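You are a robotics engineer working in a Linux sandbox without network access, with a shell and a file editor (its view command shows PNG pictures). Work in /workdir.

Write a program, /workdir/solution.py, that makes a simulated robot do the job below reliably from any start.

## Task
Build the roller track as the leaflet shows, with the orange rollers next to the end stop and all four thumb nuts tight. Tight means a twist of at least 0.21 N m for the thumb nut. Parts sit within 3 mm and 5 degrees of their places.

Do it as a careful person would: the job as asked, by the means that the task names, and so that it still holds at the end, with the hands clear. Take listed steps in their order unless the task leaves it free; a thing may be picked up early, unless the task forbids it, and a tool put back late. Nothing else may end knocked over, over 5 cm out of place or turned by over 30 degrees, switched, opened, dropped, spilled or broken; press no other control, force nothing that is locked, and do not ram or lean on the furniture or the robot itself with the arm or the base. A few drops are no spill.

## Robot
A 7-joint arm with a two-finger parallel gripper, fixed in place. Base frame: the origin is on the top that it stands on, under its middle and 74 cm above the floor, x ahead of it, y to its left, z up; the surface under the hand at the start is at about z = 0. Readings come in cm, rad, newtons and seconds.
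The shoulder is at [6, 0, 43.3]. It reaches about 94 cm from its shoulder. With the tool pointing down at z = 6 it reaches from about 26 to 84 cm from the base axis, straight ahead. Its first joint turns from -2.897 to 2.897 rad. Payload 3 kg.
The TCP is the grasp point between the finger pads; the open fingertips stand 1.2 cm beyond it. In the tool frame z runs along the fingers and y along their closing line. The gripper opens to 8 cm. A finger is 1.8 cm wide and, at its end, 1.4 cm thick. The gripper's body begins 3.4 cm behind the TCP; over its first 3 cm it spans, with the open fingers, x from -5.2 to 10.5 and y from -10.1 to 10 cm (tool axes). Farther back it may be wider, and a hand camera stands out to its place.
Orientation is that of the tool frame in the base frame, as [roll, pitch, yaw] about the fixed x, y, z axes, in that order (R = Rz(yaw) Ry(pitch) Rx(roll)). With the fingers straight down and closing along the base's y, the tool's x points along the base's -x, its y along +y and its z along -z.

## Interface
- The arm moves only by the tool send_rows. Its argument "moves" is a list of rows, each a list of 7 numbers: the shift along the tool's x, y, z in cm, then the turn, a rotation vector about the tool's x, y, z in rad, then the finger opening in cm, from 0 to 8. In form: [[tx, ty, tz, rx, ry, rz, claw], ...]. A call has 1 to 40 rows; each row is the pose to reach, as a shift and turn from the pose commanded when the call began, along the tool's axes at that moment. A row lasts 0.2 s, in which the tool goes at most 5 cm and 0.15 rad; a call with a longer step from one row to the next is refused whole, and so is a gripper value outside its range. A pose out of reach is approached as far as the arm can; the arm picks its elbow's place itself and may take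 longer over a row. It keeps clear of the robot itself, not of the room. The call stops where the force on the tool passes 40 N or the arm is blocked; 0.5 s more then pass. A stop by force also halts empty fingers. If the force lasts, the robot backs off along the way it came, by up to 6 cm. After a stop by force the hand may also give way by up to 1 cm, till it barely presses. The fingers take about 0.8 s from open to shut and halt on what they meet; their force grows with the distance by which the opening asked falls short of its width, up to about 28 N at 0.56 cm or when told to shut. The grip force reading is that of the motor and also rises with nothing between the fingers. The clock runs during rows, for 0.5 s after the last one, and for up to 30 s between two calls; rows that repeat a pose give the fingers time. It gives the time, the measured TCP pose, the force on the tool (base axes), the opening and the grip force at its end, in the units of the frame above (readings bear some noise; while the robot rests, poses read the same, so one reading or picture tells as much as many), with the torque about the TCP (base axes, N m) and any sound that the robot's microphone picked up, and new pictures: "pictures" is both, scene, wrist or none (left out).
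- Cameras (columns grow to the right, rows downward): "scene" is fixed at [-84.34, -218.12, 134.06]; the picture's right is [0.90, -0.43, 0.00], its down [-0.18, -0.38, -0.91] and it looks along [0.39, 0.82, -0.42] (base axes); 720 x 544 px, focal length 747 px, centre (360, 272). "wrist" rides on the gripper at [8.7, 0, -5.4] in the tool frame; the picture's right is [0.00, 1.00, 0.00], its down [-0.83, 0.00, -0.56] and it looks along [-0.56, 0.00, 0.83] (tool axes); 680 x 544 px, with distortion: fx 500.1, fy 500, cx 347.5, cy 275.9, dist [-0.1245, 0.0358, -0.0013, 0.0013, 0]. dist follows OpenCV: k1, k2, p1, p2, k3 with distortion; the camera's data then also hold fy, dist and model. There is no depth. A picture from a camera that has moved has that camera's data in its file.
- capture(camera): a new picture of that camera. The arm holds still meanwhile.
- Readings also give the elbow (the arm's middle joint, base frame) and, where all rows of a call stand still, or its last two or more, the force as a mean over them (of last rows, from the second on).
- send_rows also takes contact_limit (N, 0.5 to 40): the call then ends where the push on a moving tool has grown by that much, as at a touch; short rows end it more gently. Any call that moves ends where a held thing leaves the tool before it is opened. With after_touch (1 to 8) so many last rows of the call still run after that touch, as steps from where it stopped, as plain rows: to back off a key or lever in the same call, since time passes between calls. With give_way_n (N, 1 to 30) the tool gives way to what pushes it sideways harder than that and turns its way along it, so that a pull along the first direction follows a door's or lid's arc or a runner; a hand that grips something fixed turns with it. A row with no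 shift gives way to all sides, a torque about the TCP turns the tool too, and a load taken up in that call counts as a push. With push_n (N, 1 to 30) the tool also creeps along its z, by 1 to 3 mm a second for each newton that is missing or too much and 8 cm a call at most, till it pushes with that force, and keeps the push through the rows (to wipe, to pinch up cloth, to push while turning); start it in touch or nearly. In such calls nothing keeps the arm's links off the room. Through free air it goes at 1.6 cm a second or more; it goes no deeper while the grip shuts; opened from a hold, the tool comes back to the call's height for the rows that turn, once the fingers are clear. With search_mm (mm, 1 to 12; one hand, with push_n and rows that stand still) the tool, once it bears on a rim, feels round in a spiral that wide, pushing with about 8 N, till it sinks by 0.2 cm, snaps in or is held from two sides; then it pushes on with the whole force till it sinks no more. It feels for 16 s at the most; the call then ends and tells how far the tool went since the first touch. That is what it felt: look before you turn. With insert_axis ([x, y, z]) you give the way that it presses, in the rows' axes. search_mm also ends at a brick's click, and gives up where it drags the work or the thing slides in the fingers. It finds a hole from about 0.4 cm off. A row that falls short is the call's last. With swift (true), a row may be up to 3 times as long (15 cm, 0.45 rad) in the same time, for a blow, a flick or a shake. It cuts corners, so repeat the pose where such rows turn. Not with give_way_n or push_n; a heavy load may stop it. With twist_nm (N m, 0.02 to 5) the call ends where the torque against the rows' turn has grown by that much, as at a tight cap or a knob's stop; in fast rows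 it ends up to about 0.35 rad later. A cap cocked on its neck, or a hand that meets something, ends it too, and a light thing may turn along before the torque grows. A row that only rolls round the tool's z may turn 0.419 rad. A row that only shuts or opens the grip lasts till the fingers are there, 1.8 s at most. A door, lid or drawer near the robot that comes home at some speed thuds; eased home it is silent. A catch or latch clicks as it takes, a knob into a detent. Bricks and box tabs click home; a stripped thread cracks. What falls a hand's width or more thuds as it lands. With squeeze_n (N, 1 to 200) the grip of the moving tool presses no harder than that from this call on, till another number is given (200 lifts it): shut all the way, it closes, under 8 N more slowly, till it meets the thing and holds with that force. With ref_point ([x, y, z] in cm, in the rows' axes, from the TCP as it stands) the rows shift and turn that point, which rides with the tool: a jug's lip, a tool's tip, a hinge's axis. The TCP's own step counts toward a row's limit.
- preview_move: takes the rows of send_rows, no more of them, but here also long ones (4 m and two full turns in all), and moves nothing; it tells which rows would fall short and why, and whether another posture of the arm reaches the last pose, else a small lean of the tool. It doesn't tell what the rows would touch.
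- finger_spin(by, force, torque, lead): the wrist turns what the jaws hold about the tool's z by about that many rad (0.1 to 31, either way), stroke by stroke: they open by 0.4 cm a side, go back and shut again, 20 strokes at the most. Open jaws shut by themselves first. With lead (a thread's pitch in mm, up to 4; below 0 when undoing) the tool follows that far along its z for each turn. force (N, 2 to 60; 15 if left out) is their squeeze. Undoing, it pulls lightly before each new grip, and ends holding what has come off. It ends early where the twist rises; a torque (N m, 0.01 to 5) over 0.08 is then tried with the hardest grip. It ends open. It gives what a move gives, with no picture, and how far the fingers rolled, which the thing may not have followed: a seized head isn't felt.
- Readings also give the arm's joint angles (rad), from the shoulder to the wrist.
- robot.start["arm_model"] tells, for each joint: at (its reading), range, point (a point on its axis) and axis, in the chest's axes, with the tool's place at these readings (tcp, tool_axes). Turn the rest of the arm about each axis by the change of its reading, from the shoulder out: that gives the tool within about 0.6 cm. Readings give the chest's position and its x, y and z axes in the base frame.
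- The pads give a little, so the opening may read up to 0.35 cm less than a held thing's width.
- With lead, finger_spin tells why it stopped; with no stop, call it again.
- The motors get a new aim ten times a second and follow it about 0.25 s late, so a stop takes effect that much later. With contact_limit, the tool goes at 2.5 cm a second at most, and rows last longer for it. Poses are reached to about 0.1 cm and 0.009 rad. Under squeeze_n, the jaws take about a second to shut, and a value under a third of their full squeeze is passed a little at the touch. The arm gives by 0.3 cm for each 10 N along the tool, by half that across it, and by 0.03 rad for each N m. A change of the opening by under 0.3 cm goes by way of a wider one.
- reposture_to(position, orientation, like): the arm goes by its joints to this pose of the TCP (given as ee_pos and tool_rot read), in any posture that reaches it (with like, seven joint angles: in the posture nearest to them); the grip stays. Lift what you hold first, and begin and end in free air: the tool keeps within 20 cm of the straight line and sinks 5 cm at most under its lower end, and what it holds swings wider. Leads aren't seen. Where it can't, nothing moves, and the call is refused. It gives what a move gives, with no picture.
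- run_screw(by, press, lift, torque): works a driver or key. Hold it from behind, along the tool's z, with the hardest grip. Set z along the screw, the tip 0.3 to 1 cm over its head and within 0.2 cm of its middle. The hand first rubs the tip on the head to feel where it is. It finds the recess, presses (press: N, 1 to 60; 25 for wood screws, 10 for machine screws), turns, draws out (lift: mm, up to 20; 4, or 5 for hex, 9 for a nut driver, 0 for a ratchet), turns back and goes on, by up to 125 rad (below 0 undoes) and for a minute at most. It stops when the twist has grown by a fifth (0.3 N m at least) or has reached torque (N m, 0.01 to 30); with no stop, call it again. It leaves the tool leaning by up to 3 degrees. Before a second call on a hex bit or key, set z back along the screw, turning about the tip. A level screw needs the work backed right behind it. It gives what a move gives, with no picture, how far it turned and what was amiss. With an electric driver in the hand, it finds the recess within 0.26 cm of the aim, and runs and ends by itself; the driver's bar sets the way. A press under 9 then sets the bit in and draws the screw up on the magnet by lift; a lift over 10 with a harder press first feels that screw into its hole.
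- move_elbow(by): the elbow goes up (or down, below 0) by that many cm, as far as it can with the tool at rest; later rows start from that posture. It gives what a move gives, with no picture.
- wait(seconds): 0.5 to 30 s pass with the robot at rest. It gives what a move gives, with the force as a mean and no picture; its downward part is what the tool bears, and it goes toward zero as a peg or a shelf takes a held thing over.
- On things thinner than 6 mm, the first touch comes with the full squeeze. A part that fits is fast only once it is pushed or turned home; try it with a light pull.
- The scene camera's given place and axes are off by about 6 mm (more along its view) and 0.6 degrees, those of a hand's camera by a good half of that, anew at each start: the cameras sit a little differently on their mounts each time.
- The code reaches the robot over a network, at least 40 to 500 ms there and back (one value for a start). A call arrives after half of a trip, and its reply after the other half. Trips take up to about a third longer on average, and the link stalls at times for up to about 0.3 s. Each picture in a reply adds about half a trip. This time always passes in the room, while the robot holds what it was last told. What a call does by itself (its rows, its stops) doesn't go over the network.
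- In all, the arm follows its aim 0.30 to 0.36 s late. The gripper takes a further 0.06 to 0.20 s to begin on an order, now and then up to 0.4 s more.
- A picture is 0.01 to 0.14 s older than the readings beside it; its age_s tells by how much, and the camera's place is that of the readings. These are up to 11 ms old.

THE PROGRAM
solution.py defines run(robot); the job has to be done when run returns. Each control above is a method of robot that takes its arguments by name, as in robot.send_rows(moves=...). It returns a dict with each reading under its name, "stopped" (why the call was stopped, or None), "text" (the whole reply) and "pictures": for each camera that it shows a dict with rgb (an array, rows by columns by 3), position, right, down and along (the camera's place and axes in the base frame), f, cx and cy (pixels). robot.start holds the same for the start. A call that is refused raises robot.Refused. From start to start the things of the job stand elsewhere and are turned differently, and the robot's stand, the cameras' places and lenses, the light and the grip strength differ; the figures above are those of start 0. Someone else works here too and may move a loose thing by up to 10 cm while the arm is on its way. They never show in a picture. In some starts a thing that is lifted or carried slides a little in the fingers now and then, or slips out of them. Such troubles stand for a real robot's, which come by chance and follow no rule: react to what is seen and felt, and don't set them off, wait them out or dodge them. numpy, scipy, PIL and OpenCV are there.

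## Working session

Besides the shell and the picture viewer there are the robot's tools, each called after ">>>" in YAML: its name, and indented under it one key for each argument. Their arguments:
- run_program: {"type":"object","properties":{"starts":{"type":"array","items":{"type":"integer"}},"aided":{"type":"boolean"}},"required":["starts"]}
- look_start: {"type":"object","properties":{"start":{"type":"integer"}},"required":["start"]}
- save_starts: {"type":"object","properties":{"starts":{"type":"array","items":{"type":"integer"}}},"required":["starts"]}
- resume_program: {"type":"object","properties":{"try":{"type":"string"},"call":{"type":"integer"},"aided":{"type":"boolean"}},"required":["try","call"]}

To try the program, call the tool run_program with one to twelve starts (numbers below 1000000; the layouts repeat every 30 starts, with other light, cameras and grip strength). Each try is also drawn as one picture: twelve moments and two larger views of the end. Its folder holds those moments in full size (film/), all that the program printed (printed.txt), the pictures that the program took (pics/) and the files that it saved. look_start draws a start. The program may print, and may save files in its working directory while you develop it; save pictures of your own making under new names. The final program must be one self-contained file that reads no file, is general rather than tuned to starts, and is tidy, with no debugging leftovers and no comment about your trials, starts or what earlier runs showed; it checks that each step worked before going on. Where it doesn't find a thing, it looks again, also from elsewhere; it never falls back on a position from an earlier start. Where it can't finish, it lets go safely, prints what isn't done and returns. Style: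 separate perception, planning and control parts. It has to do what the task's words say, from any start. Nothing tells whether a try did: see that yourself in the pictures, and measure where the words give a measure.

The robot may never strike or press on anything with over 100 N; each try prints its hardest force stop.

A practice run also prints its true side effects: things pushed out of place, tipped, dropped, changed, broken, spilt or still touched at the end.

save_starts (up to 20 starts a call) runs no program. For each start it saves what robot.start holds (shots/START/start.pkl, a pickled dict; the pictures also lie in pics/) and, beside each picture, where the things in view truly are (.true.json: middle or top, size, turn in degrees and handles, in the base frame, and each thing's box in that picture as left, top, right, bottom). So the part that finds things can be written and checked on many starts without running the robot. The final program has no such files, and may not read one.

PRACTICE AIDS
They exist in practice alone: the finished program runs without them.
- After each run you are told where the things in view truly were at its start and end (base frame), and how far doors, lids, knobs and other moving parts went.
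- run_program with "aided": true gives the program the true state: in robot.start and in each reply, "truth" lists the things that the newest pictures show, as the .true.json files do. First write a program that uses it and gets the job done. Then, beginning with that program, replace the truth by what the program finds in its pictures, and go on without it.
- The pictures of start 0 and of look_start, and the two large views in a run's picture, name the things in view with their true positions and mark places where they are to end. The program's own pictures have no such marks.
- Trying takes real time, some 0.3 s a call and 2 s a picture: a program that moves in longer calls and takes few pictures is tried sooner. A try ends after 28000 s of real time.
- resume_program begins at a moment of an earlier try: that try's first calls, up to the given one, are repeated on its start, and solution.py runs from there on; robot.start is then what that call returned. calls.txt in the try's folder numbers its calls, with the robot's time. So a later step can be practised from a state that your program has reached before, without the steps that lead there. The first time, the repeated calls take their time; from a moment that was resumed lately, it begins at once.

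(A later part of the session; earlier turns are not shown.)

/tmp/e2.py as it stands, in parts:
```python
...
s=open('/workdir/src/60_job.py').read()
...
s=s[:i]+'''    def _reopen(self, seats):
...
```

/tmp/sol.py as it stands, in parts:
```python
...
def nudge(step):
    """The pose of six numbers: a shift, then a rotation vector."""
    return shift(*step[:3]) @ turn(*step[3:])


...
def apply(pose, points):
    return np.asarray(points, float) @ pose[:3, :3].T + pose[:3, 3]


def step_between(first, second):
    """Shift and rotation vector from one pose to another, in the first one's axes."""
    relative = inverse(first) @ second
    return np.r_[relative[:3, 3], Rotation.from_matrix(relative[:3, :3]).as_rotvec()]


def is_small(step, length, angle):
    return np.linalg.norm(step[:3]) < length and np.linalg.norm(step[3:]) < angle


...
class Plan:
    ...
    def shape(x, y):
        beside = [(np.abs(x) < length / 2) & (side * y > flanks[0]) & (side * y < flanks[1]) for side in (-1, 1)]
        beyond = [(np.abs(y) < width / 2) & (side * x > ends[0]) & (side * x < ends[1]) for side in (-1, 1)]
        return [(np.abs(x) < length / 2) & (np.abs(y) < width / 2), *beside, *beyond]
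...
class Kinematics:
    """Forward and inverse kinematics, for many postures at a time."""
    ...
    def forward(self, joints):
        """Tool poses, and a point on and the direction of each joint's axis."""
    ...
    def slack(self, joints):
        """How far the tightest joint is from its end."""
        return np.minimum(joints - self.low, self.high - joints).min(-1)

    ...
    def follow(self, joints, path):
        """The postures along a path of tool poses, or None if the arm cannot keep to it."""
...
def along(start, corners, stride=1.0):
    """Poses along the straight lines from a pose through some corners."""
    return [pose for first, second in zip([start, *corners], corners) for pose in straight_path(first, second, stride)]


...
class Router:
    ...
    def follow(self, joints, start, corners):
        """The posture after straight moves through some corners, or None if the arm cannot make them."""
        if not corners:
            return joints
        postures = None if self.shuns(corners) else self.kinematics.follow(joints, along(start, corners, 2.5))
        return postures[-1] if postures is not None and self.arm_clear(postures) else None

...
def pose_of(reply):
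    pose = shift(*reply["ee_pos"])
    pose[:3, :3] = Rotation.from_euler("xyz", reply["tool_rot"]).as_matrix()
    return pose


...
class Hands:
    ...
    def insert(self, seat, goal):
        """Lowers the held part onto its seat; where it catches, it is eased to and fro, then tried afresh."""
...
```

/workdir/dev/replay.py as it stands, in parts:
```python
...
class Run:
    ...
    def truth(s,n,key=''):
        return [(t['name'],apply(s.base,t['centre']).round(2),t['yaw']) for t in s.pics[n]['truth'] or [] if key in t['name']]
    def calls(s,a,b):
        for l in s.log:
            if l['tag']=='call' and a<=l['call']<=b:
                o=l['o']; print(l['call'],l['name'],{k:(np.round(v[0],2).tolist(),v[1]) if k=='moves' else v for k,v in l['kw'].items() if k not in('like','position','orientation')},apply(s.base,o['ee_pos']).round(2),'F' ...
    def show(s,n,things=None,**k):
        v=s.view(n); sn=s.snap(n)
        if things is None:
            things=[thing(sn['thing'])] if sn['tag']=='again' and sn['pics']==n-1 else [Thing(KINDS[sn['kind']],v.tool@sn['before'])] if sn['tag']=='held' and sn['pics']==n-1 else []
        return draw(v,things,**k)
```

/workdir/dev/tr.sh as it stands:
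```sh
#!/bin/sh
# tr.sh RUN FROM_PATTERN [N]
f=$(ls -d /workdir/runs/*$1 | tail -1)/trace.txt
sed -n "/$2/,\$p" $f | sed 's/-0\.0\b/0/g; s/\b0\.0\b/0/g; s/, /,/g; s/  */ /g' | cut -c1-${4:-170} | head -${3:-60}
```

View /tmp/o.png

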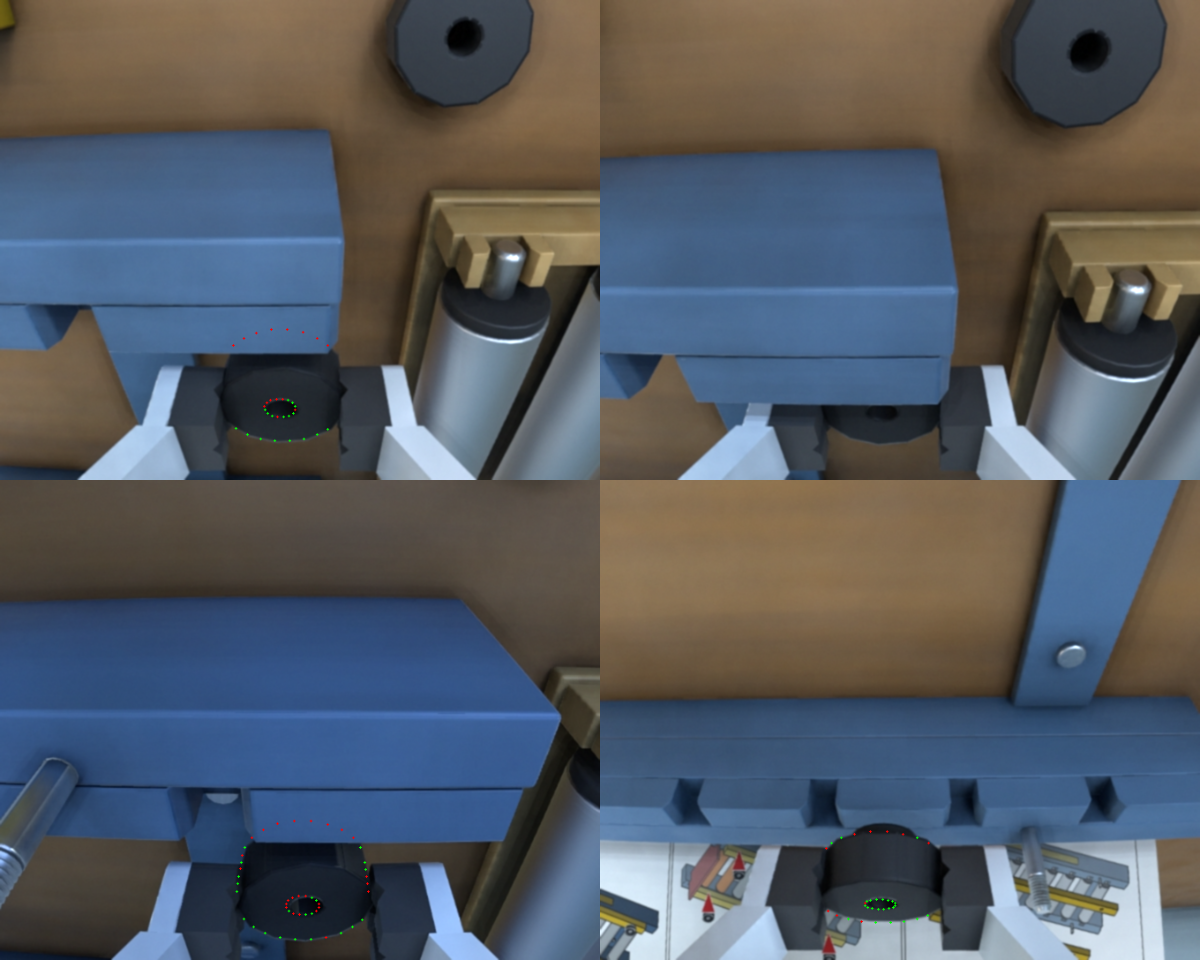

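```bash
cd /workdir; cat > /tmp/a2.py <<'E'
import sys; sys.path.insert(0,'/workdir/dev')
from replay import *
R=Run('021_start12')
m=R.start['arm_model']; print(np.array(m['range'])); print(np.array(m['point'])); print(np.array(m['axis'])); print(m['at'])
for name in ('021_start12','021_start13','021_start20','021_start4','021_start1'):
    R=Run(name); print(name)
    last=None
    for l in R.log:
        if l['tag']=='call' and l['name']=='reposture_to':
            print('  ',l['call'],'from',np.array(last).round(1),'to',np.array(l['o']['joint angles']).round(1),apply(R.base,l['o']['ee_pos']).round(0))
        if l['tag']=='call': last=l['o']['joint angles']
E
python /tmp/a2.py | head -90; cat /tmp/t3.py; cat dev/plantest.py
```

```text
[[-2.86  2.86]
 [-1.73  1.73]
 [-2.86  2.86]
 [ 0.1   3.04]
 [-2.86  2.86]
 [-0.58  3.12]
 [-3.65  2.08]]
[[ 6.    0.    0.  ]
 [ 6.    0.    0.  ]
 [ 7.85  0.26 31.55]
 [15.99  1.52 31.06]
 [46.62  6.27  6.93]
 [46.62  6.27  6.93]
 [55.31  7.63 -3.77]]
[[ 0.    0.    1.  ]
 [-0.14  0.99  0.  ]
 [ 0.06  0.01  1.  ]
 [-0.15  0.99  0.  ]
 [ 0.63  0.1  -0.77]
 [-0.15  0.99  0.  ]
 [-0.    0.   -1.  ]]
[0.13788, 0.05917, 0.01553, 2.38464, -0.0014, 0.69778, 0.15481]
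021_start12
   36 from [-1.6  0.3  0.4  2.7 -0.8  0.2 -2.8] to [-0.6 -0.2  0.   2.4  0.1  1.2  0.2] [ 5.  0. 40.]
   325 from [-2.2  0.5  0.8  2.5 -2.6  0.1 -1.3] to [-1.6  0.3 -0.   2.7  0.6  0.6  0.2] [-14. -32.  12.]
   361 from [-1.6  0.3  0.4  2.7 -0.7  0.2 -2.9] to [-0.9  0.2  0.   2.3 -0.1  1.3 -0.1] [  4. -15.  26.]
   375 from [-0.7 -0.2  0.1  2.4  0.1  1.2  0.2] to [ 0.3  0.4  0.1  2.7  1.8 -0.   1. ] [-18.  11.  10.]
   392 from [ 0.4  0.5 -0.   2.7  1.9 -0.   0.8] to [-0.5 -0.4 -0.   2.8  0.2  1.4  0.2] [-14.  -0.  32.]
   401 from [-0.3 -0.2  0.1  2.7  0.3  1.2  0.3] to [ 0.5  0.5 -0.1  2.6  2.3 -0.   0.5] [-18.  11.  10.]
   422 from [ 0.4  0.4  0.   2.6  2.2 -0.1  0.5] to [-0.5 -0.3 -0.   2.8  0.2  1.3  0.2] [-14.  -0.  29.]
   431 from [-0.3 -0.2  0.1  2.7  0.3  1.2  0.3] to [ 0.5  0.5 -0.1  2.6  2.3 -0.   0.4] [-18.  11.  10.]
   455 from [ 0.4  0.4  0.1  2.7  2.1 -0.1  0.6] to [-0.4 -0.3 -0.   2.8  0.2  1.3  0.2] [-14.  -0.  29.]
   464 from [-0.3 -0.2  0.1  2.7  0.3  1.2  0.3] to [ 0.5  0.5 -0.1  2.6  2.3 -0.   0.5] [-18.  11.  10.]
   488 from [ 0.3  0.4  0.2  2.7  2.  -0.2  0.7] to [-0.5 -0.3 -0.   2.8  0.2  1.3  0.2] [-14.  -0.  29.]
   497 from [-0.3 -0.2  0.1  2.7  0.3  1.2  0.3] to [ 0.5  0.5 -0.1  2.6  2.3 -0.   0.5] [-18.  11.  10.]
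   515 from [ 0.3  0.4  0.1  2.6  2.2 -0.2  0.5] to [-0.5 -0.3 -0.   2.8  0.2  1.2  0.2] [-14.   0.  29.]
   524 from [-0.3 -0.2  0.1  2.7  0.3  1.2  0.3] to [ 0.5  0.5 -0.1  2.6  2.3 -0.   0.5] [-18.  11.  10.]
   543 from [ 0.2  0.4  0.1  2.6  2.2 -0.2  0.5] to [-0.5 -0.3 -0.   2.8  0.2  1.3  0.2] [-14.  -0.  29.]
   552 from [-0.3 -0.2  0.1  2.7  0.3  1.2  0.3] to [ 0.5  0.5 -0.1  2.6  2.3 -0.   0.5] [-18.  11.  10.]
   573 from [ 0.3  0.4  0.1  2.6  2.2 -0.2  0.5] to [-0.5 -0.3 -0.   2.8  0.2  1.2  0.2] [-13.   0.  29.]
   582 from [-0.3 -0.2  0.1  2.7  0.3  1.2  0.3] to [ 0.5  0.5 -0.1  2.6  2.3 -0.   0.5] [-18.  11.  10.]
   601 from [ 0.2  0.4  0.2  2.6  2.2 -0.2  0.5] to [-0.5 -0.3 -0.   2.8  0.2  1.2  0.2] [-13.   0.  29.]
   610 from [-0.3 -0.2  0.1  2.7  0.3  1.2  0.3] to [ 0.5  0.5 -0.1  2.6  2.2 -0.   0.5] [-18.  11.  10.]
   630 from [ 0.3  0.5  0.1  2.6  2.2 -0.2  0.5] to [-0.5 -0.3 -0.   2.8  0.2  1.2  0.2] [-13.   0.  29.]
   638 from [-0.3 -0.2  0.1  2.7  0.3  1.2  0.3] to [ 0.4  0.4 -0.1  2.6  2.4 -0.   0.3] [-18.  10.  10.]
   653 from [-0.8  0.4  0.7  2.3  2.5 -0.5 -0.4] to [ 0.5  0.6 -0.2  2.6  2.4  0.   0.3] [-17.  10.   7.]
   661 from [ 0.3  0.4  0.   2.6  2.3 -0.1  0.4] to [-0.5 -0.3 -0.   2.8  0.2  1.2  0.2] [-13.   0.  29.]
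   670 from [-0.3 -0.2  0.1  2.7  0.3  1.2  0.3] to [ 0.4  0.4 -0.1  2.6  2.2 -0.1  0.5] [-18.  11.  10.]
   688 from [ 0.2  0.4  0.2  2.6  2.2 -0.2  0.5] to [-0.5 -0.3 -0.   2.8  0.2  1.2  0.2] [-13.  -0.  29.]
021_start13
   18 from [ 0.7 -0.3 -0.4  2.4 -0.   1.2  0.4] to [ 1.4  0.5 -0.5  2.4  0.7  0.4  1.8] [-0. 17. 14.]
   327 from [-1.1  0.2  0.7  2.9 -0.8  0.2  0.4] to [-0.1  0.1 -0.   2.3 -0.1  1.3 -0.1] [  5. -21.  29.]
   349 from [ 0.3 -0.2  0.   2.4  0.1  1.2  0.3] to [ 1.6  0.4 -0.1  2.7  1.4  0.   1.7] [-22.  16.  10.]
   372 from [ 1.2  0.6 -0.5  2.3  0.7  0.4  1.6] to [ 0.6  0.4  0.1  2.7  2.4 -0.1  1.4] [-14.  -3.  11.]
   381 from [ 1.   0.4 -0.   2.7  2.5  0.   1.5] to [ 0.4 -0.3  0.   2.8  0.3  1.2  0.3] [-14.   0.  29.]
   390 from [ 0.5 -0.2  0.1  2.7  0.4  1.2  0.4] to [ 1.3  0.5  0.1  2.6  1.8 -0.1  1. ] [-20.  13.  10.]
   409 from [ 1.1  0.6  0.3  2.6  1.8 -0.3  1. ] to [ 0.4 -0.3  0.   2.8  0.3  1.2  0.3] [-14.   0.  29.]
   440 from [ 1.3  0.3 -0.3  2.7  0.8  0.1  1.8] to [ 1.1  0.5  0.1  2.5 -0.3  0.2 -3.2] [-22.  29.   9.]
   453 from [ 1.2  0.7  0.   2.4 -0.4  0.1 -3.1] to [-0.2  0.6  0.8  2.2 -0.8  0.6 -3.6] [ 9. 16. 16.]
   718 from [ 0.6  0.8  0.7  1.8 -0.8  0.8 -1.9] to [1.  0.7 0.  1.5 0.5 1.4 0.8] [-8. 46. 29.]
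   727 from [ 1.3  0.4 -0.   2.   0.9  0.2  2. ] to [ 1.8  0.5 -0.8  2.4  0.9  0.5  1.8] [-6. 22. 14.]
   787 from [ 2.4 -0.6 -1.7  2.  -0.2  1.5  0.8] to [0.7 0.7 0.  1.6 0.4 1.4 0.6] [ 6. 30. 24.]
   1020 from [-1.7 -1.   1.8  2.5  1.4  1.  -3.2] to [-0.   0.1  0.   2.1  0.   1.5  0. ] [  8. -14.  35.]
   1026 from [-0.   0.2  0.   2.2  0.   1.4  0. ] to [-0.2  0.2  0.   2.2 -0.1  1.4 -0.1] [  8. -22.  29.]
   1031 from [-0.2  0.2  0.   2.2 -0.1  1.4 -0.1] to [0.1 0.2 0.  2.2 0.1 1.4 0.1] [ 8. -6. 29.]
   1117 from [-0.7  0.4  0.6  2.6 -0.7  0.3 -3.5] to [-0.   0.2  0.   2.2 -0.   1.4  0. ] [  8. -14.  29.]
   1122 from [-0.   0.2  0.   2.2 -0.   1.4  0. ] to [-0.1  0.2 -0.   2.2 -0.1  1.4 -0.1] [  8. -22.  29.]
   1127 from [-0.2  0.2  0.   2.2 -0.1  1.4 -0.1] to [0.1 0.2 0.  2.2 0.1 1.4 0.1] [ 8. -6. 29.]
   1297 from [-0.2  0.5  0.9  2.6 -1.1  0.4 -3.4] to [ 0.8  0.3  0.1  2.7 -0.1  0.2  0.9] [-9. 16. 14.]
021_start20
   36 from [-1.3  0.4  0.6  2.7 -0.9  0.3 -3. ] to [-0.  -0.3  0.   2.5 -0.   1.2 -0. ] [ 5. -0. 40.]
   330 from [-2.  -0.2  2.2  2.3  0.3  1.3  0. ] to [ 0.3  0.4 -0.3  2.5  2.6  0.2 -2.5] [ 2. -4. 11.]
   337 from [ 0.3  0.5 -0.2  2.4  2.4  0.1 -2.3] to [-0.  -0.3  0.   2.5  0.   1.2 -0. ] [ 5. -0. 40.]
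   341 from [-0.  -0.3  0.   2.5  0.   1.2 -0. ] to [-0.4  0.3 -0.   2.8  2.4  0.   1. ] [-19. -13.  11.]
   351 from [-1.1  0.4  0.6  2.6  2.1 -0.3  1.3] to [-0.2 -0.5  0.   2.9 -0.1  1.3 -0.1] [-16.  -5.  29.]
   359 from [ 0.  -0.5  0.1  2.9  0.1  1.3  0. ] to [-0.8  0.3  0.2  2.8  2.3 -0.   1.7] [-20. -16.  13.]
   381 from [-0.9  0.3  0.7  2.4  2.7 -0.5  1.7] to [-0.5  0.4 -0.1  2.8  2.4  0.1  1.7] [-19. -16.  10.]
   390 from [-0.5  0.3 -0.1  2.8  2.3  0.1  1.7] to [-0.2 -0.5  0.   3.  -0.1  1.3 -0.1] [-16.  -5.  29.]
   400 from [-0.  -0.3  0.1  2.8  0.1  1.3  0. ] to [-0.8  0.3  0.3  2.7  2.4 -0.   1.8] [-12. -14.  13.]
   430 from [-0.9  0.3  0.2  2.8  2.   0.1  1.9] to [-0.2 -0.5 -0.   2.9 -0.1  1.3 -0.1] [-16.  -5.  29.]
   440 from [-0.1  0.1  0.1  2.4  0.   1.5  0.1] to [-0.6  0.4  0.1  2.7  2.4 -0.   0.9] [-19. -16.  11.]
   450 from [-0.7  0.3  0.2  2.8  2.3 -0.1  1. ] to [-0.2 -0.5 -0.   3.  -0.1  1.3 -0.1] [-16.  -5.  29.]
   458 from [-0.  -0.   0.2  2.6  0.1  1.4  0.1] to [-0.8  0.3  0.2  2.8  2.3 -0.   1.7] [-20. -16.  13.]
   478 from [-1.1  0.3  0.8  2.6  2.6 -0.3  1.7] to [-0.5  0.4 -0.1  2.8  2.4  0.1  1.7] [-20. -16.  10.]
   487 from [-0.9  0.2  0.3  2.9  2.1 -0.   1.9] to [-0.5 -0.   0.3  2.6 -0.1  1.4 -0.2] [-10.  -7.  27.]
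   496 from [-0.3 -0.   0.4  2.6  0.1  1.4  0.1] to [-0.3  0.4 -0.6  2.6 -2.2 -0.3 -0.2] [-12. -16.  13.]
   514 from [ 1.3  0.7 -2.3  2.7 -2.5 -0.3  0.1] to [-0.7  0.7  0.   1.6 -0.4  1.4 -0.6] [  6. -45.  24.]
   563 from [-0.5  0.3  0.8  2.3 -0.   1.2  0.3] to [ 0.   0.6 -0.6  2.5 -2.  -0.4 -0.1] [ -4. -13.  10.]
   582 from [-0.2  0.2 -0.9  2.8 -2.5 -0.3 -0.1] to [-1.2  0.4  0.   2.8 -2.3  0.  -0.5] [-20. -17.  10.]
   590 from [-1.3  0.5  0.1  2.7 -2.4  0.1 -0.4] to [-0.2 -0.5  0.   2.9 -0.1  1.3 -0.1] [-16.  -5.  29.]
import sys; sys.path.insert(0,'/workdir/dev')
import plantest, sol, signal, traceback
from plantest import *
def h(*a): raise TimeoutError
signal.signal(signal.SIGALRM,h)
for k in map(int,sys.argv[1:]):
    signal.alarm(40)
    try: play(k)
    except TimeoutError:
        tb=sys.exc_info()[2]
        while tb:
            f=tb.tb_frame
            if f.f_code.co_name=='play': print(k,'TIMEOUT',' '.join(f.f_locals['out']),f.f_locals['seat'].name,[t.place.round(1) for t in f.f_locals['things']])
            elif f.f_code.co_name in('drag','transfer','_press'): print('   in',f.f_code.co_name,f.f_locals.get('step'))
            tb=tb.tb_next
    signal.alarm(0)
import sys; sys.path.insert(0,'/workdir/dev')
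from data import *
L=pickle.load(open('/workdir/dev/layouts.pkl','rb'))
st=pickle.load(open('/workdir/shots/0/start.pkl','rb'))
def world(k):
    B,yaw,yf,T=L[k]; cal=Calibration(base=B); K=Kinematics(st); K.base=B
    b=Bench(cal,True,(-60,60))
    for y,kd in zip([27.65,31.9,36.45,40.7,45.25,-28.75,-33.25,-37.55,-41.95],'sssossoss'):
        b.loose.append(Thing(STEEL_ROLLER if kd=='s' else ORANGE_ROLLER,level(0.5,y,2.35))); b.fixtures+=placed(level(.5,y,0),CRADLE)
    b.loose.append(Thing(STOP,level(-14.5,-34.05,4.35,np.pi/2))); b.fixtures+=placed(level(-14.5,-34.05,0,np.pi/2),HOLDER)
    b.leaflet=Thing(LEAFLET,level(10.0,0,0))
    for t in T:
        if 'bar' in t['name']: b.loose.append(Thing(BAR,level(*t['p'][:2],.85,t['a'])))
        if 'nut' in t['name']: b.loose.append(Thing(NUT,level(*t['p'][:2],.75)))
    return K,b
def play(k,verbose=False):
    K,b=world(k); pose=pointing_down(0,0,25,np.pi); q=K.postures(pose,K.rest)[0]; out=[]; T0=time.time()
    S=dict(q=q,pose=pose)
    P=lambda:Planner(K,b,S['q'],S['pose'])
    def mv(r,tag):
        if r is None: out.append('!'+tag); return False
        if any(l.posture is not None for l in r.legs): out.append('~'+tag)
        S['q'],S['pose']=r.joints,r.legs[-1].pose; return True
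    def line(corners):
        q=K.follow(S['q'],along(S['pose'],corners,2.5))
        if q is None: out.append('!line')
        else: S['q']=q[-1]
        S['pose']=corners[-1]
    def do(t):
        mv(P().route(t.hover,hand(t.grip.opening),[t.grip.pose,*t.lift]),'a'); line([t.grip.pose,*t.lift]); b.loose.remove(t.thing)
        held=in_hand(t.grip.pose,t.thing.pose); t.goal,r=next(((g,r) for g in P().goals(t.seat,held) for r in [P().carry(t.seat,g,held,S['q'],S['pose'])] if r),(t.seat.pose,None)); mv(r,'C')
        tool=t.goal@inverse(held); line([tool,raised(tool,3)])
        if t.seat.built_in: b.built[t.seat]=Thing(t.seat.kind,t.seat.pose)
        else: b.loose.append(Thing(t.seat.kind,t.seat.pose))
        lean=np.arccos(-t.grip.pose[2,2])
        out.append(t.seat.kind.name[0]+('' if t.seat.built_in else 'P')+('(%.2f)'%lean if lean>.01 else ''))
    for n in [n for n in b.of_kind(NUT) if abs(n.place[0])<8 and abs(n.place[1])<25]:
        t=P().transfer([n],P()._parking(n))
        if t: do(t)
        else: out.append('!park')
    for seat in seats_in_order(-1):
        if seat.kind is BAR and seat.pose[0,3]>0:
            pp=P().leaflet_push(); mv(P().route(pp[0],hand(8),[pp[1]]),'L'); b.leaflet.pose=level(14,0,0)
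        for a in range(4):
            things=b.of_kind(seat.kind)
            if not things: break
            t=P().transfer(things,[seat])
            if t: do(t); break
            if seat.kind is NUT:
                t=next((t for t in (P().transfer([n],P()._parking(n)) for n in things) if t),None)
                if t: do(t); continue
            d=P().drag(things,[seat]) if seat.kind in(BAR,NUT) else None
            if not d: out.append('FAIL '+seat.name+str([x.place.round(1) for x in things])); b.loose.remove(things[0]); break
            mv(P().route(d.hover,hand(0),[d.touch,d.end]),'d'); line([d.touch,d.end,d.end@shift(z=-4)])
            s=d.end[:3,3]-d.touch[:3,3]; out.append('D(%.0f,%.0f|s%.0f p%.1f)'%(s[0],s[1],(inverse(d.thing.pose)@d.touch)[0,3],np.arccos(-d.touch[2,2]))); d.thing.pose=shift(*s)@d.thing.pose
    print(k,' '.join(out),'%.0fs'%(time.time()-T0),flush=True)
if __name__=='__main__':
    for k in map(int,sys.argv[1:]): play(k)Exception ignored on flushing sys.stdout:
BrokenPipeError: [Errno 32] Broken pipe
```

```bash
cd /workdir; cat /tmp/t7.py; sh dev/tr.sh 021_start12 'ADVANCE guide' 32 200;  sh dev/tr.sh 021_start20 'ADVANCE guide' 40 200
```

```text
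import sys; sys.path.insert(0,'/workdir/dev')
from replay import *
def closest(P,pose,solids):
    obs=P.bench.obstacles(); out=[]
    for i,s in enumerate(solids):
        d=[Space([o]).room([pose],[s])[0] for o in obs]; j=int(np.argmin(d)); out.append((round(float(d[j]),2),i,j,obs[j][0][:3,3].round(1).tolist()))
    return sorted(out)[:2]
for name in ['021_start4','021_start1','021_start13','021_start12','021_start20']:
    r=Run(name)
    for sn in [s for s in r.snaps if s['tag']=='trouble' and 'no clear way' in s['what']][:2]:
        P=r.planner(sn); seat=[s for s in P.bench.open_seats()][0]; held=sn['held']
        solids=hand(BAR.width)+placed(held,BAR.solids)
        G=list(P.goals(seat,held))
        print(name,seat.name,'aim',sn['aim'][:3,3].round(2),'q',sn['joints'].round(2),'goals',len(G),closest(P,sn['aim'],solids))
        for g in G:
            tool=g@inverse(held); above=raised(tool,seat.entry+.9); R=P.router(solids)
            print('    goal',tool[:3,3].round(1),'hd %.2f'%heading(tool),'straight',len(list(R._straight_ways(P.pose,above))),'out',len(R._ways_out(P.joints,P.pose)),'route',P.carry(seat,g,held,P.joints,P.pose) is not None, [q.round(1).tolist() for q in P.kinematics.postures(above,P.joints)])
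[ 602 c368] ADVANCE guide bar on the far rail
[ 609 c370] creep False left [0.05,-0.01,-0.12] F [0.8,0.6,0.5] T [0,-0.03,0]
[ 614 c373] leaflet leaflet [13.78,-6.6,0] y-0.00 s1.00
[ 614 c373] ADVANCE guide bar on the far rail
[ 614 c373] take guide b [-17.47,-0.09,0.83] y-1.54 s0.95 grip [-11.5,0,-1.25,0,0,-3.14] 4.2 -> guide bar on the far rail
[ 626 c377] again True p98 d [0.02,0.04,0.06,0,0] s1.00 err [0.01,-0.05,0.17]
[ 630 c379] creep False left [0.12,-0.04,0.06] F [-0.3,0,0.1] T [-0.03,-0.04,0.02]
[ 632 c380] grip True 2.16 26.0 [-17.85,11.42,2.07]
[ 635 c384] held p99 d [-0.034,0.029,-0.205,0.016] err [-0.12,0,-0.02]
[ 635 c384] !! carry Trouble there is no clear way for the guide bar
[ 635 c384] PUT BACK
[ 637 c386] held p100 d [0.045,0.034,0.079,-0.005] err [-0.03,-0.04,0.09]
[ 643 c389] creep True left [0,-0.02,-0.3] F [0,0.2,0] T [0.18,-0.19,-0.01]
[ 643 c389] let go at [-17.62,-0.09,0.9]
[ 646 c391] search ['guide bar'] [-17.69,-0.16,7.07]
[ 656 c399] add guide b [-17.62,-0.13,0.89] y-1.55 s1.00
[ 656 c399] ADVANCE guide bar on the far rail
[ 656 c399] take guide b [-17.62,-0.13,0.89] y-1.55 s1.00 grip [-11.5,0,-0.7,0,0.11,-3.14] 3.0 -> guide bar on the far rail
[ 667 c403] again True p104 d [0.02,-0.08,0.05,0,0] s1.00 err [-0.04,-0.02,0.22]
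[ 672 c406] creep False left [0.05,0.08,0] F [-0.4,0.6,0] T [0.01,-0.01,0.01]
[ 674 c407] grip True 2.21 25.9 [-17.94,11.27,1.64]
[ 678 c411] held p105 d [-0.016,0.04,-0.51,0.039] err [0.04,0,0.05]
[ 678 c411] !! carry Trouble there is no clear way for the guide bar
[ 678 c411] PUT BACK
[ 680 c413] held p106 d [-0.033,0.014,0.088,-0.004] err [-0.04,0.03,0.15]
[ 688 c418] creep True left [-0.01,-0.01,-0.33] F [-0.3,1.6,3.6] T [0,0.1,-0.07]
[ 688 c418] let go at [-17.58,-0.14,0.98]
[ 690 c420] search ['guide bar'] [-18.14,-0.1,6.76]
[ 702 c429] add guide b [-17.53,-0.22,0.89] y-1.54 s1.00
[ 702 c429] ADVANCE guide bar on the far rail
[ 702 c429] take guide b [-17.53,-0.22,0.89] y-1.54 s1.00 grip [-11.5,0,-0.7,0,0.11,-3.14] 3.0 -> guide bar on the far rail
[ 714 c433] again True p110 d [0.02,-0.09,0.04,0,0] s1.00 err [-0.03,-0.05,0.2]
[ 621 c328] ADVANCE guide bar on the far rail
[ 637 c333] creep False left [-0.03,0.12,-0.09] F [-1.1,0.7,4.0] T [0.1,0,0.07]
[ 648 c339] leaflet leaflet [13.87,-5.98,0] y-0.00 s1.00
[ 648 c339] ADVANCE guide bar on the far rail
[ 648 c339] drag guide b [-19.73,1.08,0.81] y-1.51 s0.96 [-18.84,-12.9,2.91] [0,-6.0,0]
[ 659 c343] again True p83 d [0,0,0.03,0,0] s0.99 err [-0.01,0.01,0.12]
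[ 666 c346] creep True left [0.03,-0.03,-0.5] F [0.3,-0.1,0.9] T [0,0,0.01]
[ 669 c347] rub False [-18.99,-18.81,2.83] F [0.4,2.2,6.9]
[ 670 c348] search ['guide bar'] [-19.73,-4.92,0.84]
[ 685 c357] add guide b [-19.81,-4.74,0.88] y-1.51 s1.00
[ 685 c357] ADVANCE guide bar on the far rail
[ 685 c357] take guide b [-19.81,-4.74,0.88] y-1.51 s1.00 grip [11.5,0,-0.7,0.07,0,0] 4.2 -> guide bar on the far rail
[ 697 c361] again True p87 d [0,-0.01,0.04,0,0] s1.00 err [-0.01,-0.01,0.19]
[ 706 c366] creep False left [-0.04,0.08,0.1] F [0.1,0,-0.2] T [0.01,0.04,0.03]
[ 707 c367] grip True 2.2 42.2 [-19.07,-16.31,1.52]
[ 711 c371] held p88 d [0.018,-0.058,0.029,-0.001] err [-0.02,-0.03,0.16]
[ 718 c374] !! swing OutOfReach the arm does not reach a pose
[ 718 c375] !! swing OutOfReach the arm does not reach a pose
[ 722 c377] !! swing OutOfReach the arm does not reach a pose
[ 724 c379] !! swing OutOfReach the arm does not reach a pose
[ 724 c379] !! carry Trouble there is no clear way for the guide bar
[ 724 c379] PUT BACK
[ 730 c383] held p89 d [-0.025,0.026,0.012,-0.001] err [-0.02,0.02,0.17]
[ 737 c386] creep True left [-0.06,0.1,-0.39] F [-0.2,-0.4,-1.4] T [-0.31,0,0]
[ 737 c386] let go at [-19.62,-4.84,0.99]
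[ 741 c388] search ['guide bar'] [-20.18,-4.71,6.97]
[ 755 c397] add guide b [-19.49,-4.81,0.88] y-1.51 s1.00
[ 755 c397] ADVANCE guide bar on the far rail
[ 755 c397] take guide b [-19.49,-4.81,0.88] y-1.51 s1.00 grip [11.5,0,-1.0,0.13,0,0] 4.2 -> guide bar on the far rail
[ 772 c403] again True p93 d [-0.01,-0.01,-0.05,0,0] s1.00 err [0.01,0.03,0.11]
[ 780 c408] creep False left [0.04,0.12,-0.09] F [0,-0.4,-0.5] T [-0.02,0.01,0.02]
[ 782 c409] grip True 2.22 42.5 [-18.91,-16.4,1.92]
[ 786 c413] held p94 d [0.066,0.054,-0.746,-0.064] err [-0.07,-0.02,0.14]
[ 793 c416] !! swing OutOfReach the arm does not reach a pose
[ 795 c418] !! swing OutOfReach the arm does not reach a pose
[ 795 c419] !! swing OutOfReach the arm does not reach a pose
[ 795 c419] !! carry Trouble there is no clear way for the guide bar
[ 795 c419] PUT BACK
[ 800 c421] held p95 d [-0.036,-0.078,-0.09,-0.007] err [0.07,-0.05,0.14]
[ 810 c426] creep True left [-0.01,0.09,-0.4] F [0.1,-0.5,-0.9] T [-0.26,0.02,-0.01]
```

```bash
cd /workdir; OMP_NUM_THREADS=1 python /tmp/t7.py 2>&1 | cut -c1-330
```

```text
021_start4 guide bar on the near rail aim [-14.78  21.71   5.07] q [ 0.41  0.7   0.55  2.78  0.95 -0.43  1.5 ] goals 0 [(0.4, 0, 0, [-47.7, 4.9, 8.4]), (0.4, 1, 0, [-47.7, 4.9, 8.4])]
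021_start1 guide bar on the near rail aim [-14.13  11.21   5.06] q [ 1.17  0.62 -0.15  2.56 -0.38 -0.06 -3.18] goals 0 [(1.69, 9, 7, [-8.5, 0.0, 2.5]), (1.82, 10, 7, [-8.5, 0.0, 2.5])]
021_start13 end stop in its slot aim [ -1.51 -21.61  10.39] q [-0.84  0.42  0.33  2.71 -1.36  0.13  0.82] goals 2 [(-2.31, 12, 7, [-8.5, 0.0, 2.5]), (3.0, 0, 0, [-47.6, -10.1, 8.4])]
    goal [ -1.4 -21.7  10.7] hd -3.14 straight 0 out 0 route False [[-0.2, 0.2, -0.0, 2.8, -0.1, 0.4, -0.1]]
    goal [  1.4 -21.7  10.7] hd 0.00 straight 0 out 0 route False [[-0.3, 0.4, -0.1, 2.5, -2.4, -0.2, -1.1], [-0.5, 0.3, -0.0, 2.6, -1.9, -0.1, -1.7], [0.0, 0.3, 0.0, 2.7, 1.8, -0.0, 1.4], [-0.4, 0.4, 0.4, 2.5, 2.4, -0.2, 0.6], [-0.8, 0.4, 0.8, 2.7, 1.3, -0.3, 1.8], [-0.1, 0.3, -0.4, 2.8, -0.9, -0.2, -2.6], [-0.3, 0.3, -0.1, 2.9
021_start13 guide bar on the near rail aim [-19.44  13.16   5.14] q [ 1.61  0.64 -0.2   2.52  2.11  0.06  0.81] goals 2 [(1.37, 12, 5, [0.0, 0.0, -5.0]), (1.73, 2, 0, [-47.6, -10.1, 8.4])]
    goal [-8.7 13.1  7. ] hd 1.57 straight 2 out 1 route False [[1.5, 0.4, -0.4, 2.6, 0.9, 0.2, 1.8], [0.4, 0.4, 0.2, 2.7, -0.8, 0.2, -3.3], [0.6, 0.7, 0.4, 2.2, 2.5, -0.4, -0.1], [1.2, 0.7, -0.5, 2.2, -2.6, -0.4, -1.3]]
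    goal [ -8.7 -13.1   7. ] hd -1.57 straight 1 out 1 route False [[-0.2, 0.4, -0.1, 2.7, -2.2, -0.1, 0.4], [0.2, 0.3, 0.1, 2.8, 1.9, 0.0, -3.2], [1.4, 0.6, -0.9, 2.9, 1.8, 0.5, -2.8]]
021_start12 guide bar on the far rail aim [-17.68  11.46   5.36] q [ 0.51  0.6  -0.12  2.59  2.07  0.07  0.67] goals 2 [(2.41, 0, 12, [-8.7, 16.1, 6.4]), (2.49, 1, 12, [-8.7, 16.1, 6.4])]
    goal [ 8.7 11.5  7.1] hd 1.57 straight 2 out 2 route False [[0.0, 0.6, -0.3, 2.3, 0.5, 0.3, 1.7], [-1.1, 0.7, 0.7, 2.3, -1.0, 0.5, -3.5]]
    goal [  8.7 -11.5   7.1] hd -1.57 straight 2 out 2 route False [[-0.9, 0.5, 0.1, 2.5, -0.1, 0.2, -1.5], [-0.6, 0.5, -0.1, 2.5, 0.4, 0.2, -1.9]]
021_start12 guide bar on the far rail aim [-17.86  11.35   4.88] q [ 0.6   0.64 -0.2   2.55  2.38  0.08  0.4 ] goals 2 [(2.09, 12, 5, [0.0, 0.0, -5.0]), (2.31, 6, 44, [-23.5, -6.1, 0.8])]
    goal [ 8.7 11.4  6.7] hd 1.57 straight 2 out 1 route False [[0.1, 0.6, -0.3, 2.3, 0.5, 0.3, 1.7], [-1.1, 0.7, 0.7, 2.3, -1.0, 0.5, -3.5]]
    goal [  8.7 -11.4   6.7] hd -1.57 straight 2 out 1 route False [[-0.7, 0.5, -0.0, 2.5, 0.3, 0.2, -1.9], [-1.1, 0.5, 0.2, 2.5, -0.3, 0.2, -1.4], [-0.4, 0.5, -0.3, 2.5, 0.7, 0.2, -2.2]]
021_start20 guide bar on the far rail aim [-0.53 -8.11 14.88] q [-0.61  0.43  0.48  2.4   2.56 -0.33  1.88] goals 2 [(3.0, 0, 0, [-47.7, 4.9, 8.4]), (3.0, 1, 0, [-47.7, 4.9, 8.4])]
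    goal [  8.7 -11.6   6.5] hd -1.57 straight 3 out 9 route False [[-0.4, 0.5, 0.1, 2.5, -0.2, 0.2, -1.7], [-0.1, 0.5, -0.1, 2.5, 0.4, 0.2, -2.1]]
    goal [ 8.7 11.6  6.5] hd 1.57 straight 0 out 9 route True [[0.4, 0.5, -0.1, 2.5, 0.2, 0.2, 1.6]]
021_start20 guide bar on the far rail aim [ -6.89 -12.63  15.  ] q [-0.92  0.31  0.61  2.62  2.4  -0.19  1.9 ] goals 2 [(3.0, 0, 0, [-47.7, 4.9, 8.4]), (3.0, 1, 0, [-47.7, 4.9, 8.4])]
    goal [  8.7 -11.6   7. ] hd -1.57 straight 3 out 11 route False [[-0.4, 0.5, 0.1, 2.5, 0.0, 0.2, -1.9], [-0.1, 0.5, -0.1, 2.5, 0.5, 0.2, -2.2]]
    goal [ 8.7 11.6  7. ] hd 1.58 straight 0 out 11 route True [[0.6, 0.5, -0.2, 2.5, 0.3, 0.2, 1.7]]
```

```bash
cd /workdir; cat > /tmp/a3.py <<'E'
import sys; sys.path.insert(0,'/workdir/dev')
from replay import *
rows=[];dur=[]
for name in ('021_start12','021_start13','021_start20','021_start4','021_start1'):
    R=Run(name); K=Kinematics(R.start); last=None
    for l in R.log:
        if l['tag']!='call': continue
        o=l['o']
        if last is not None and l['name']=='reposture_to': dur.append((np.abs(np.array(o['joint angles'])-last['joint angles']).max(),o['t']-last['t']))
        if last is not None and l['name']=='send_rows' and not o['stopped']:
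            A,B=pose_of(last),pose_of(o); s=step_between(A,B); m=np.array(l['kw']['moves'][0][:6])
            if not is_small(s,6,0.4) and np.abs(m[3:]-s[3:]).max()<0.1:
                q0=np.array(last['joint angles']); q1=np.array(o['joint angles'])
                A=K.forward(q0[None])[0][0]; B=A@nudge(s)
                p=K.follow(q0,along(A,[B],2.5))
                if p is None: rows.append((9,0,0,0,np.linalg.norm(s[:3]),np.linalg.norm(s[3:]),abs(q1[4]),abs(q1[2]))); continue
                rows.append((np.abs(p[-1]-q1).max(),np.abs(p[:,4]).max(),np.abs(p[:,2]).max(),K.slack(p).min(),np.linalg.norm(s[:3]),np.linalg.norm(s[3:]),abs(q1[4]),abs(q1[2])))
        last=o
rows=np.array(rows); print(len(rows),(rows[:,0]==9).sum()); rows=rows[rows[:,0]<9]
for nm,sel in (('easy',(rows[:,1]<1.1)&(rows[:,2]<1.0)&(rows[:,3]>.25)),('q5',rows[:,1]>=1.1),('q3',(rows[:,1]<1.1)&(rows[:,2]>=1)),('slack',(rows[:,1]<1.1)&(rows[:,2]<1.0)&(rows[:,3]<=.25))):
    print(nm,sel.sum(),np.percentile(rows[sel,0],[50,90,99,100]),'end q5',np.percentile(rows[sel,6],[50,90,99,100]),'end q3',np.percentile(rows[sel,7],[50,90,99,100]))
    if nm=='easy': print(rows[sel][np.argsort(-rows[sel,0])[:8]])
d=np.array(sorted(dur)); print(d[::6].T)
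E
OMP_NUM_THREADS=1 python /tmp/a3.py
```

```text
824 7
easy 345 [0.01 0.03 0.07 0.09] end q5 [0.32 0.79 1.02 1.09] end q3 [0.17 0.63 0.88 0.98]
[[ 0.09  1.08  0.52  0.26 22.87  0.59  0.35  0.43]
 [ 0.08  0.8   0.32  0.49  0.16  2.5   0.03  0.01]
 [ 0.07  0.53  0.34  0.75 48.12  0.4   0.07  0.27]
 [ 0.07  0.42  0.14  0.41 18.08  0.    0.27  0.07]
 [ 0.06  1.    0.31  0.31  7.37  0.01  0.91  0.3 ]
 [ 0.06  0.47  0.11  0.28 54.51  0.01  0.41  0.03]
 [ 0.06  0.35  0.35  0.35 32.6   0.56  0.08  0.04]
 [ 0.06  0.46  0.1   1.03 20.61  0.    0.49  0.06]]
q5 236 [0.01 0.05 0.11 1.65] end q5 [1.6  2.59 2.73 2.76] end q3 [0.49 2.08 2.19 2.32]
q3 37 [0.01 0.05 0.16 0.17] end q5 [0.48 0.77 0.99 1.05] end q3 [1.31 2.32 2.43 2.44]
slack 199 [0.01 0.03 0.09 0.18] end q5 [0.32 0.94 1.08 1.09] end q3 [0.14 0.46 0.81 1.07]
[[0.12 0.79 1.17 1.46 1.71 1.93 1.95 2.02 2.07 2.17 2.26 2.33 2.4  2.54 3.   4.37]
 [2.   2.4  2.7  3.3  3.7  3.9  3.5  3.6  3.7  4.2  4.5  4.6  4.5  5.2  6.3  7.1 ]]
```

```bash
cd /workdir; sh dev/tr.sh 021_start13 'ADVANCE end stop' 26 200; echo; sh dev/tr.sh 021_start12 'ADVANCE end stop' 50 200
```

```text
[ 480 c299] ADVANCE end stop in its slot
[ 480 c299] take end sto [-14.47,-34.01,4.32] y-1.57 s0.97 grip [1.5,0,-1.1,0,0,0] 2.6 -> end stop in its slot
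[ 487 c304] again True p78 d [0.05,-0.04,-0.01,0,0] s0.95 err [-0.06,-0.02,0.1]
[ 493 c307] creep False left [0.07,0.08,0.09] F [-0.3,1.3,0.3] T [-0.02,0.02,-0.01]
[ 494 c308] grip True 0.58 33.9 [-14.5,-35.62,5.32]
[ 498 c312] held p79 d [-0.06,-0.033,-0.022,-0.005] err [-0.05,0.01,0.17]
[ 503 c314] held p80 d [0.068,0.037,0.089,0.003] err [0.02,-0.02,0.27]
[ 512 c317] creep True left [0,0.02,-0.34] F [0.3,-0.2,0] T [-0.02,-0.03,0]
[ 512 c318] held p81 d [-0.81,-0.032,-3.646,0.205] err [0.75,0.06,-3.47]
[ 522 c323] !! insert Trouble the end stop has slid too far in the fingers
[ 522 c323] PUT BACK
[ 522 c323] !! carry Trouble there is no clear way for the end stop
[ 522 c323] PUT DOWN
[ 524 c324] creep True left [-0.03,0.07,-8.21] F [-0.4,0.6,-1.0] T [0,0.03,-0.02]
[ 524 c324] let go at [0.9,-21.64,4.83]
[ 527 c326] search ['end stop'] [0.7,-21.46,10.75]
[ 536 c333] move off by [-0.02,0.44,-0.28,0,0,-0.01]
[ 536 c334] add end sto [0.06,-21.69,5.69] y0.00 s0.99
[ 536 c334] ADVANCE end stop in its slot
[ 536 c334] let go at [4.47,-11.95,23.88]
[ 544 c336] confirm end stop in its slot True p87 [([-0.02,-0.05,-0.08,0,0,0],0.99)] err [-0.04,0.03,0.14]
[ 550 c342] INSPECT []
[ 550 c342] ADVANCE guide bar on the far rail
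[ 558 c344] creep False left [-0.05,0.02,-0.16] F [-2.7,-0.2,5.9] T [-0.26,-0.12,-0.04]
[ 562 c347] leaflet leaflet [13.81,2.58,0] y0.00 s1.00
[ 562 c347] ADVANCE guide bar on the far rail

[ 425 c263] ADVANCE end stop in its slot
[ 425 c263] take end sto [-14.48,-34.04,4.34] y-1.57 s0.94 grip [1.5,0,-1.1,0,0,0] 2.6 -> end stop in its slot
[ 430 c266] again True p71 d [-0.02,-0.01,-0.01,0,0] s1.00 err [-0.04,-0.03,0.1]
[ 437 c270] creep False left [-0.08,0.09,0.07] F [-0.2,0.4,-0.5] T [0,0.01,0]
[ 439 c271] grip True 0.59 25.9 [-14.42,-35.61,5.35]
[ 442 c275] held p72 d [-0.06,-0.009,0.025,0.002] err [-0.05,0.07,0.21]
[ 447 c277] held p73 d [0.075,0.036,0.044,0.001] err [0.02,0.02,0.25]
[ 454 c282] creep True left [0.01,-0.08,-2.51] F [-0.1,0,-0.7] T [0,-0.04,0.01]
[ 459 c283] rub False [1.52,-21.64,8.78] F [-0.1,-2.4,2.0]
[ 464 c284] creep True left [0.01,0,-0.22] F [0.5,-1.6,1.7] T [0.17,0.18,-0.02]
[ 464 c285] held p74 d [0.411,-0.001,-0.144,0.239] err [0.65,0.07,-0.49]
[ 466 c287] held p75 d [-0.049,0.005,0.283,0.044] err [0.71,0.05,-0.24]
[ 472 c290] creep True left [-0.01,0.04,-2.76] F [-0.2,0.4,-0.5] T [0.02,0.07,0.04]
[ 477 c291] rub False [1.02,-21.73,9.3] F [0.1,-1.1,3.2]
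[ 478 c292] creep True left [0.1,0,-2.71] F [1.1,-0.1,1.8] T [0.15,0.13,-0.01]
[ 478 c293] held p76 d [-0.196,-0.013,0.245,0.039] err [0.51,0.03,0.2]
[ 480 c295] held p77 d [-0.002,-0.002,0.019,0.002] err [0.47,0.08,0.21]
[ 484 c298] creep True left [0.11,0.01,-3.36] F [-1.1,-0.9,2.3] T [0.15,0.18,0.05]
[ 489 c299] rub False [1.15,-21.7,9.68] F [1.0,-1.9,4.1]
[ 489 c300] held p78 d [-0.185,0.011,0.183,0.027] err [0.31,0.08,0.47]
[ 491 c302] held p79 d [-0.837,-0.019,0.617,0.111] err [-0.51,0.01,1.04]
[ 495 c305] creep True left [0.05,0.01,-3.0] F [0.2,0.1,0.6] T [-0.01,-0.05,0.03]
[ 500 c306] rub False [1.9,-21.7,8.76] F [0.6,-0.5,3.1]
[ 500 c307] held p80 d [0.053,-0.003,-0.115,-0.023] err [-0.59,-0.01,0.87]
[ 502 c309] held p81 d [0.04,0.009,-0.172,-0.024] err [-0.58,-0.04,0.75]
[ 507 c312] creep True left [-0.08,-0.01,-3.09] F [-1.7,-1.4,-0.6] T [-0.1,-0.01,0.15]
[ 512 c313] rub False [2.05,-21.56,9.05] F [-1.0,-2.3,2.4]
[ 512 c314] held p82 d [0.386,-0.013,-0.4,-0.098] err [-0.17,-0.02,0.38]
[ 514 c316] held p83 d [-0.424,0.014,0.958,0.143] err [-0.62,0.02,1.25]
[ 519 c320] creep True left [-0.09,0.01,-3.26] F [1.4,0.8,0.8] T [-0.04,-0.09,0.06]
[ 524 c321] rub False [2.23,-21.9,8.81] F [2.2,1.1,1.7]
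[ 524 c322] held p84 d [-0.02,-0.01,-0.234,-0.008] err [-0.74,-0.02,1.02]
[ 526 c323] !! insert Trouble the end stop does not go onto its seat
[ 526 c323] PUT BACK
[ 534 c327] held p85 d [-0.007,-0.025,0.161,0.047] err [-0.04,-0.72,1.14]
[ 540 c330] creep True left [-0.02,0.12,-2.49] F [0.1,-1.6,-0.1] T [-0.01,0.06,-0.03]
[ 540 c330] let go at [-14.38,-34.14,6.52]
[ 543 c332] search ['end stop'] [-14.44,-37.03,11.79]
[ 550 c336] move off by [-0.08,-0.14,-0.37,0,0,0]
[ 552 c338] move off by [0.11,-0.08,0.44,0,0,0]
[ 552 c339] add end sto [-14.42,-34.24,4.33] y-1.57 s1.00
[ 552 c339] ADVANCE end stop in its slot
[ 552 c339] take end sto [-14.42,-34.24,4.33] y-1.57 s1.00 grip [1.5,0,-1.1,0,0,0] 2.6 -> end stop in its slot
[ 559 c342] again True p89 d [-0.01,-0.07,-0.01,0,0] s0.97 err [0.03,-0.02,0.1]
[ 563 c346] settle off by [-0.062,-0.082,0.079,-0.004,-0.002,0.006]
[ 567 c347] creep False left [0.08,-0.06,-0.05] F [0.2,0,-0.3] T [0.03,-0.04,0]
[ 569 c348] grip True 0.57 26.0 [-14.54,-35.67,5.45]
[ 572 c352] held p90 d [-0.033,-0.014,0.021,-0.001] err [0.03,0.01,0.11]
[ 577 c354] held p91 d [0.032,-0.005,0.046,0.001] err [-0.03,-0.02,0.18]
[ 585 c356] creep True left [0,0.05,-0.35] F [-0.6,0,-0.9] T [0.02,0,0.01]
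```

```bash
cd /workdir; cat > /tmp/a1.py <<'E'
import sys; sys.path.insert(0,'/workdir/dev')
from replay import *
R=Run('021_start12'); R2=Run('021_start13')
ims=[R.show(n) for n in (73,74,91)]+[R2.show(81)]
im=np.vstack([np.hstack(ims[:2]),np.hstack(ims[2:])])
cv2.imwrite('/tmp/o.png',cv2.resize(im,None,fx=1200/im.shape[1],fy=1200/im.shape[1]))
R.calls(277,284)
for n in (73,74,91,92): print(R.truth(n,'stop'),R.truth(n,'frame'))
print([t for t in R.pics[74]['truth'] if 'stop' in t['name']])
E
python /tmp/a1.py
```

```text
278 send_rows {'moves': ([-0.03, -0.03, 0.53, -0.0, 0.0, 0.0, 0.0], 2)} [  1.67 -21.77  10.22] F [0.1, -0.1, 0.0] T [-0.01, 0.0, 0.0] gap 0.58 None
279 send_rows {'moves': ([-0.05, -0.02, 0.0, -0.0, 0.0, -0.0, 0.0], 1)} [  1.68 -21.75  10.21] F [0.7, 0.1, -1.2] T [-0.04, -0.05, -0.01] gap 0.58 None
280 send_rows {'moves': ([-0.05, -0.01, -0.0, -0.0, -0.0, 0.0, 0.0], 1)} [  1.54 -21.81  10.18] F [0.3, -1.1, -0.3] T [-0.05, -0.01, -0.02] gap 0.58 None
281 send_rows {'moves': ([0.02, -0.04, -0.02, -0.0, 0.0, -0.0, 0.0], 1)} [  1.59 -21.71  10.26] F [-0.1, -0.1, -0.3] T [0.01, -0.03, 0.01] gap 0.59 None
282 send_rows {'moves': ([-0.02, 0.02, 3.82, -0.0, 0.0, -0.0, 0.0], 30), 'contact_limit': 5.0} [  1.56 -21.65   8.92] F [-0.1, 0.0, -0.7] T [0.0, -0.04, 0.01] gap 0.58 stopped in row 14: the force on the tool changed by as much as was asked; the commanded pose now lies on the row's line, as far along as the tool got
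283 send_rows {'moves': ([-0.0, -0.0, 0.0, 0.0, 0.0, 0.0, 0.0], 22), 'push_n': 3.5} [  1.52 -21.64   8.78] F [-0.1, -2.4, 2.0] T [0.08, 0.18, -0.09] gap 0.58 None
284 send_rows {'moves': ([-0.0, -0.0, 2.37, 0.0, 0.0, -0.0, 0.0], 19), 'contact_limit': 5.0} [  1.51 -21.64   6.63] F [0.5, -1.6, 1.7] T [0.17, 0.18, -0.02] gap 0.58 stopped in row 19: the force on the tool changed by as much as was asked; the commanded pose now lies on the row's line, as far along as the tool got
[('red end stop', array([ -0.03, -21.82,   9.62]), 45.0)] []
[('red end stop', array([ -0.32, -21.68,   6.02]), 45.0)] []
[('red end stop', array([  0.04, -21.61,   9.62]), -135.0)] []
[('red end stop', array([  0.04, -21.75,   5.62]), -135.0)] []
[{'name': 'red end stop', 'centre': [22.9, -33.2, 6.2], 'size': [0.6, 16.6, 7.5], 'yaw': 45.0, 'tilt': 19, 'foot_top_z': [0.0, 12.4]}]
```

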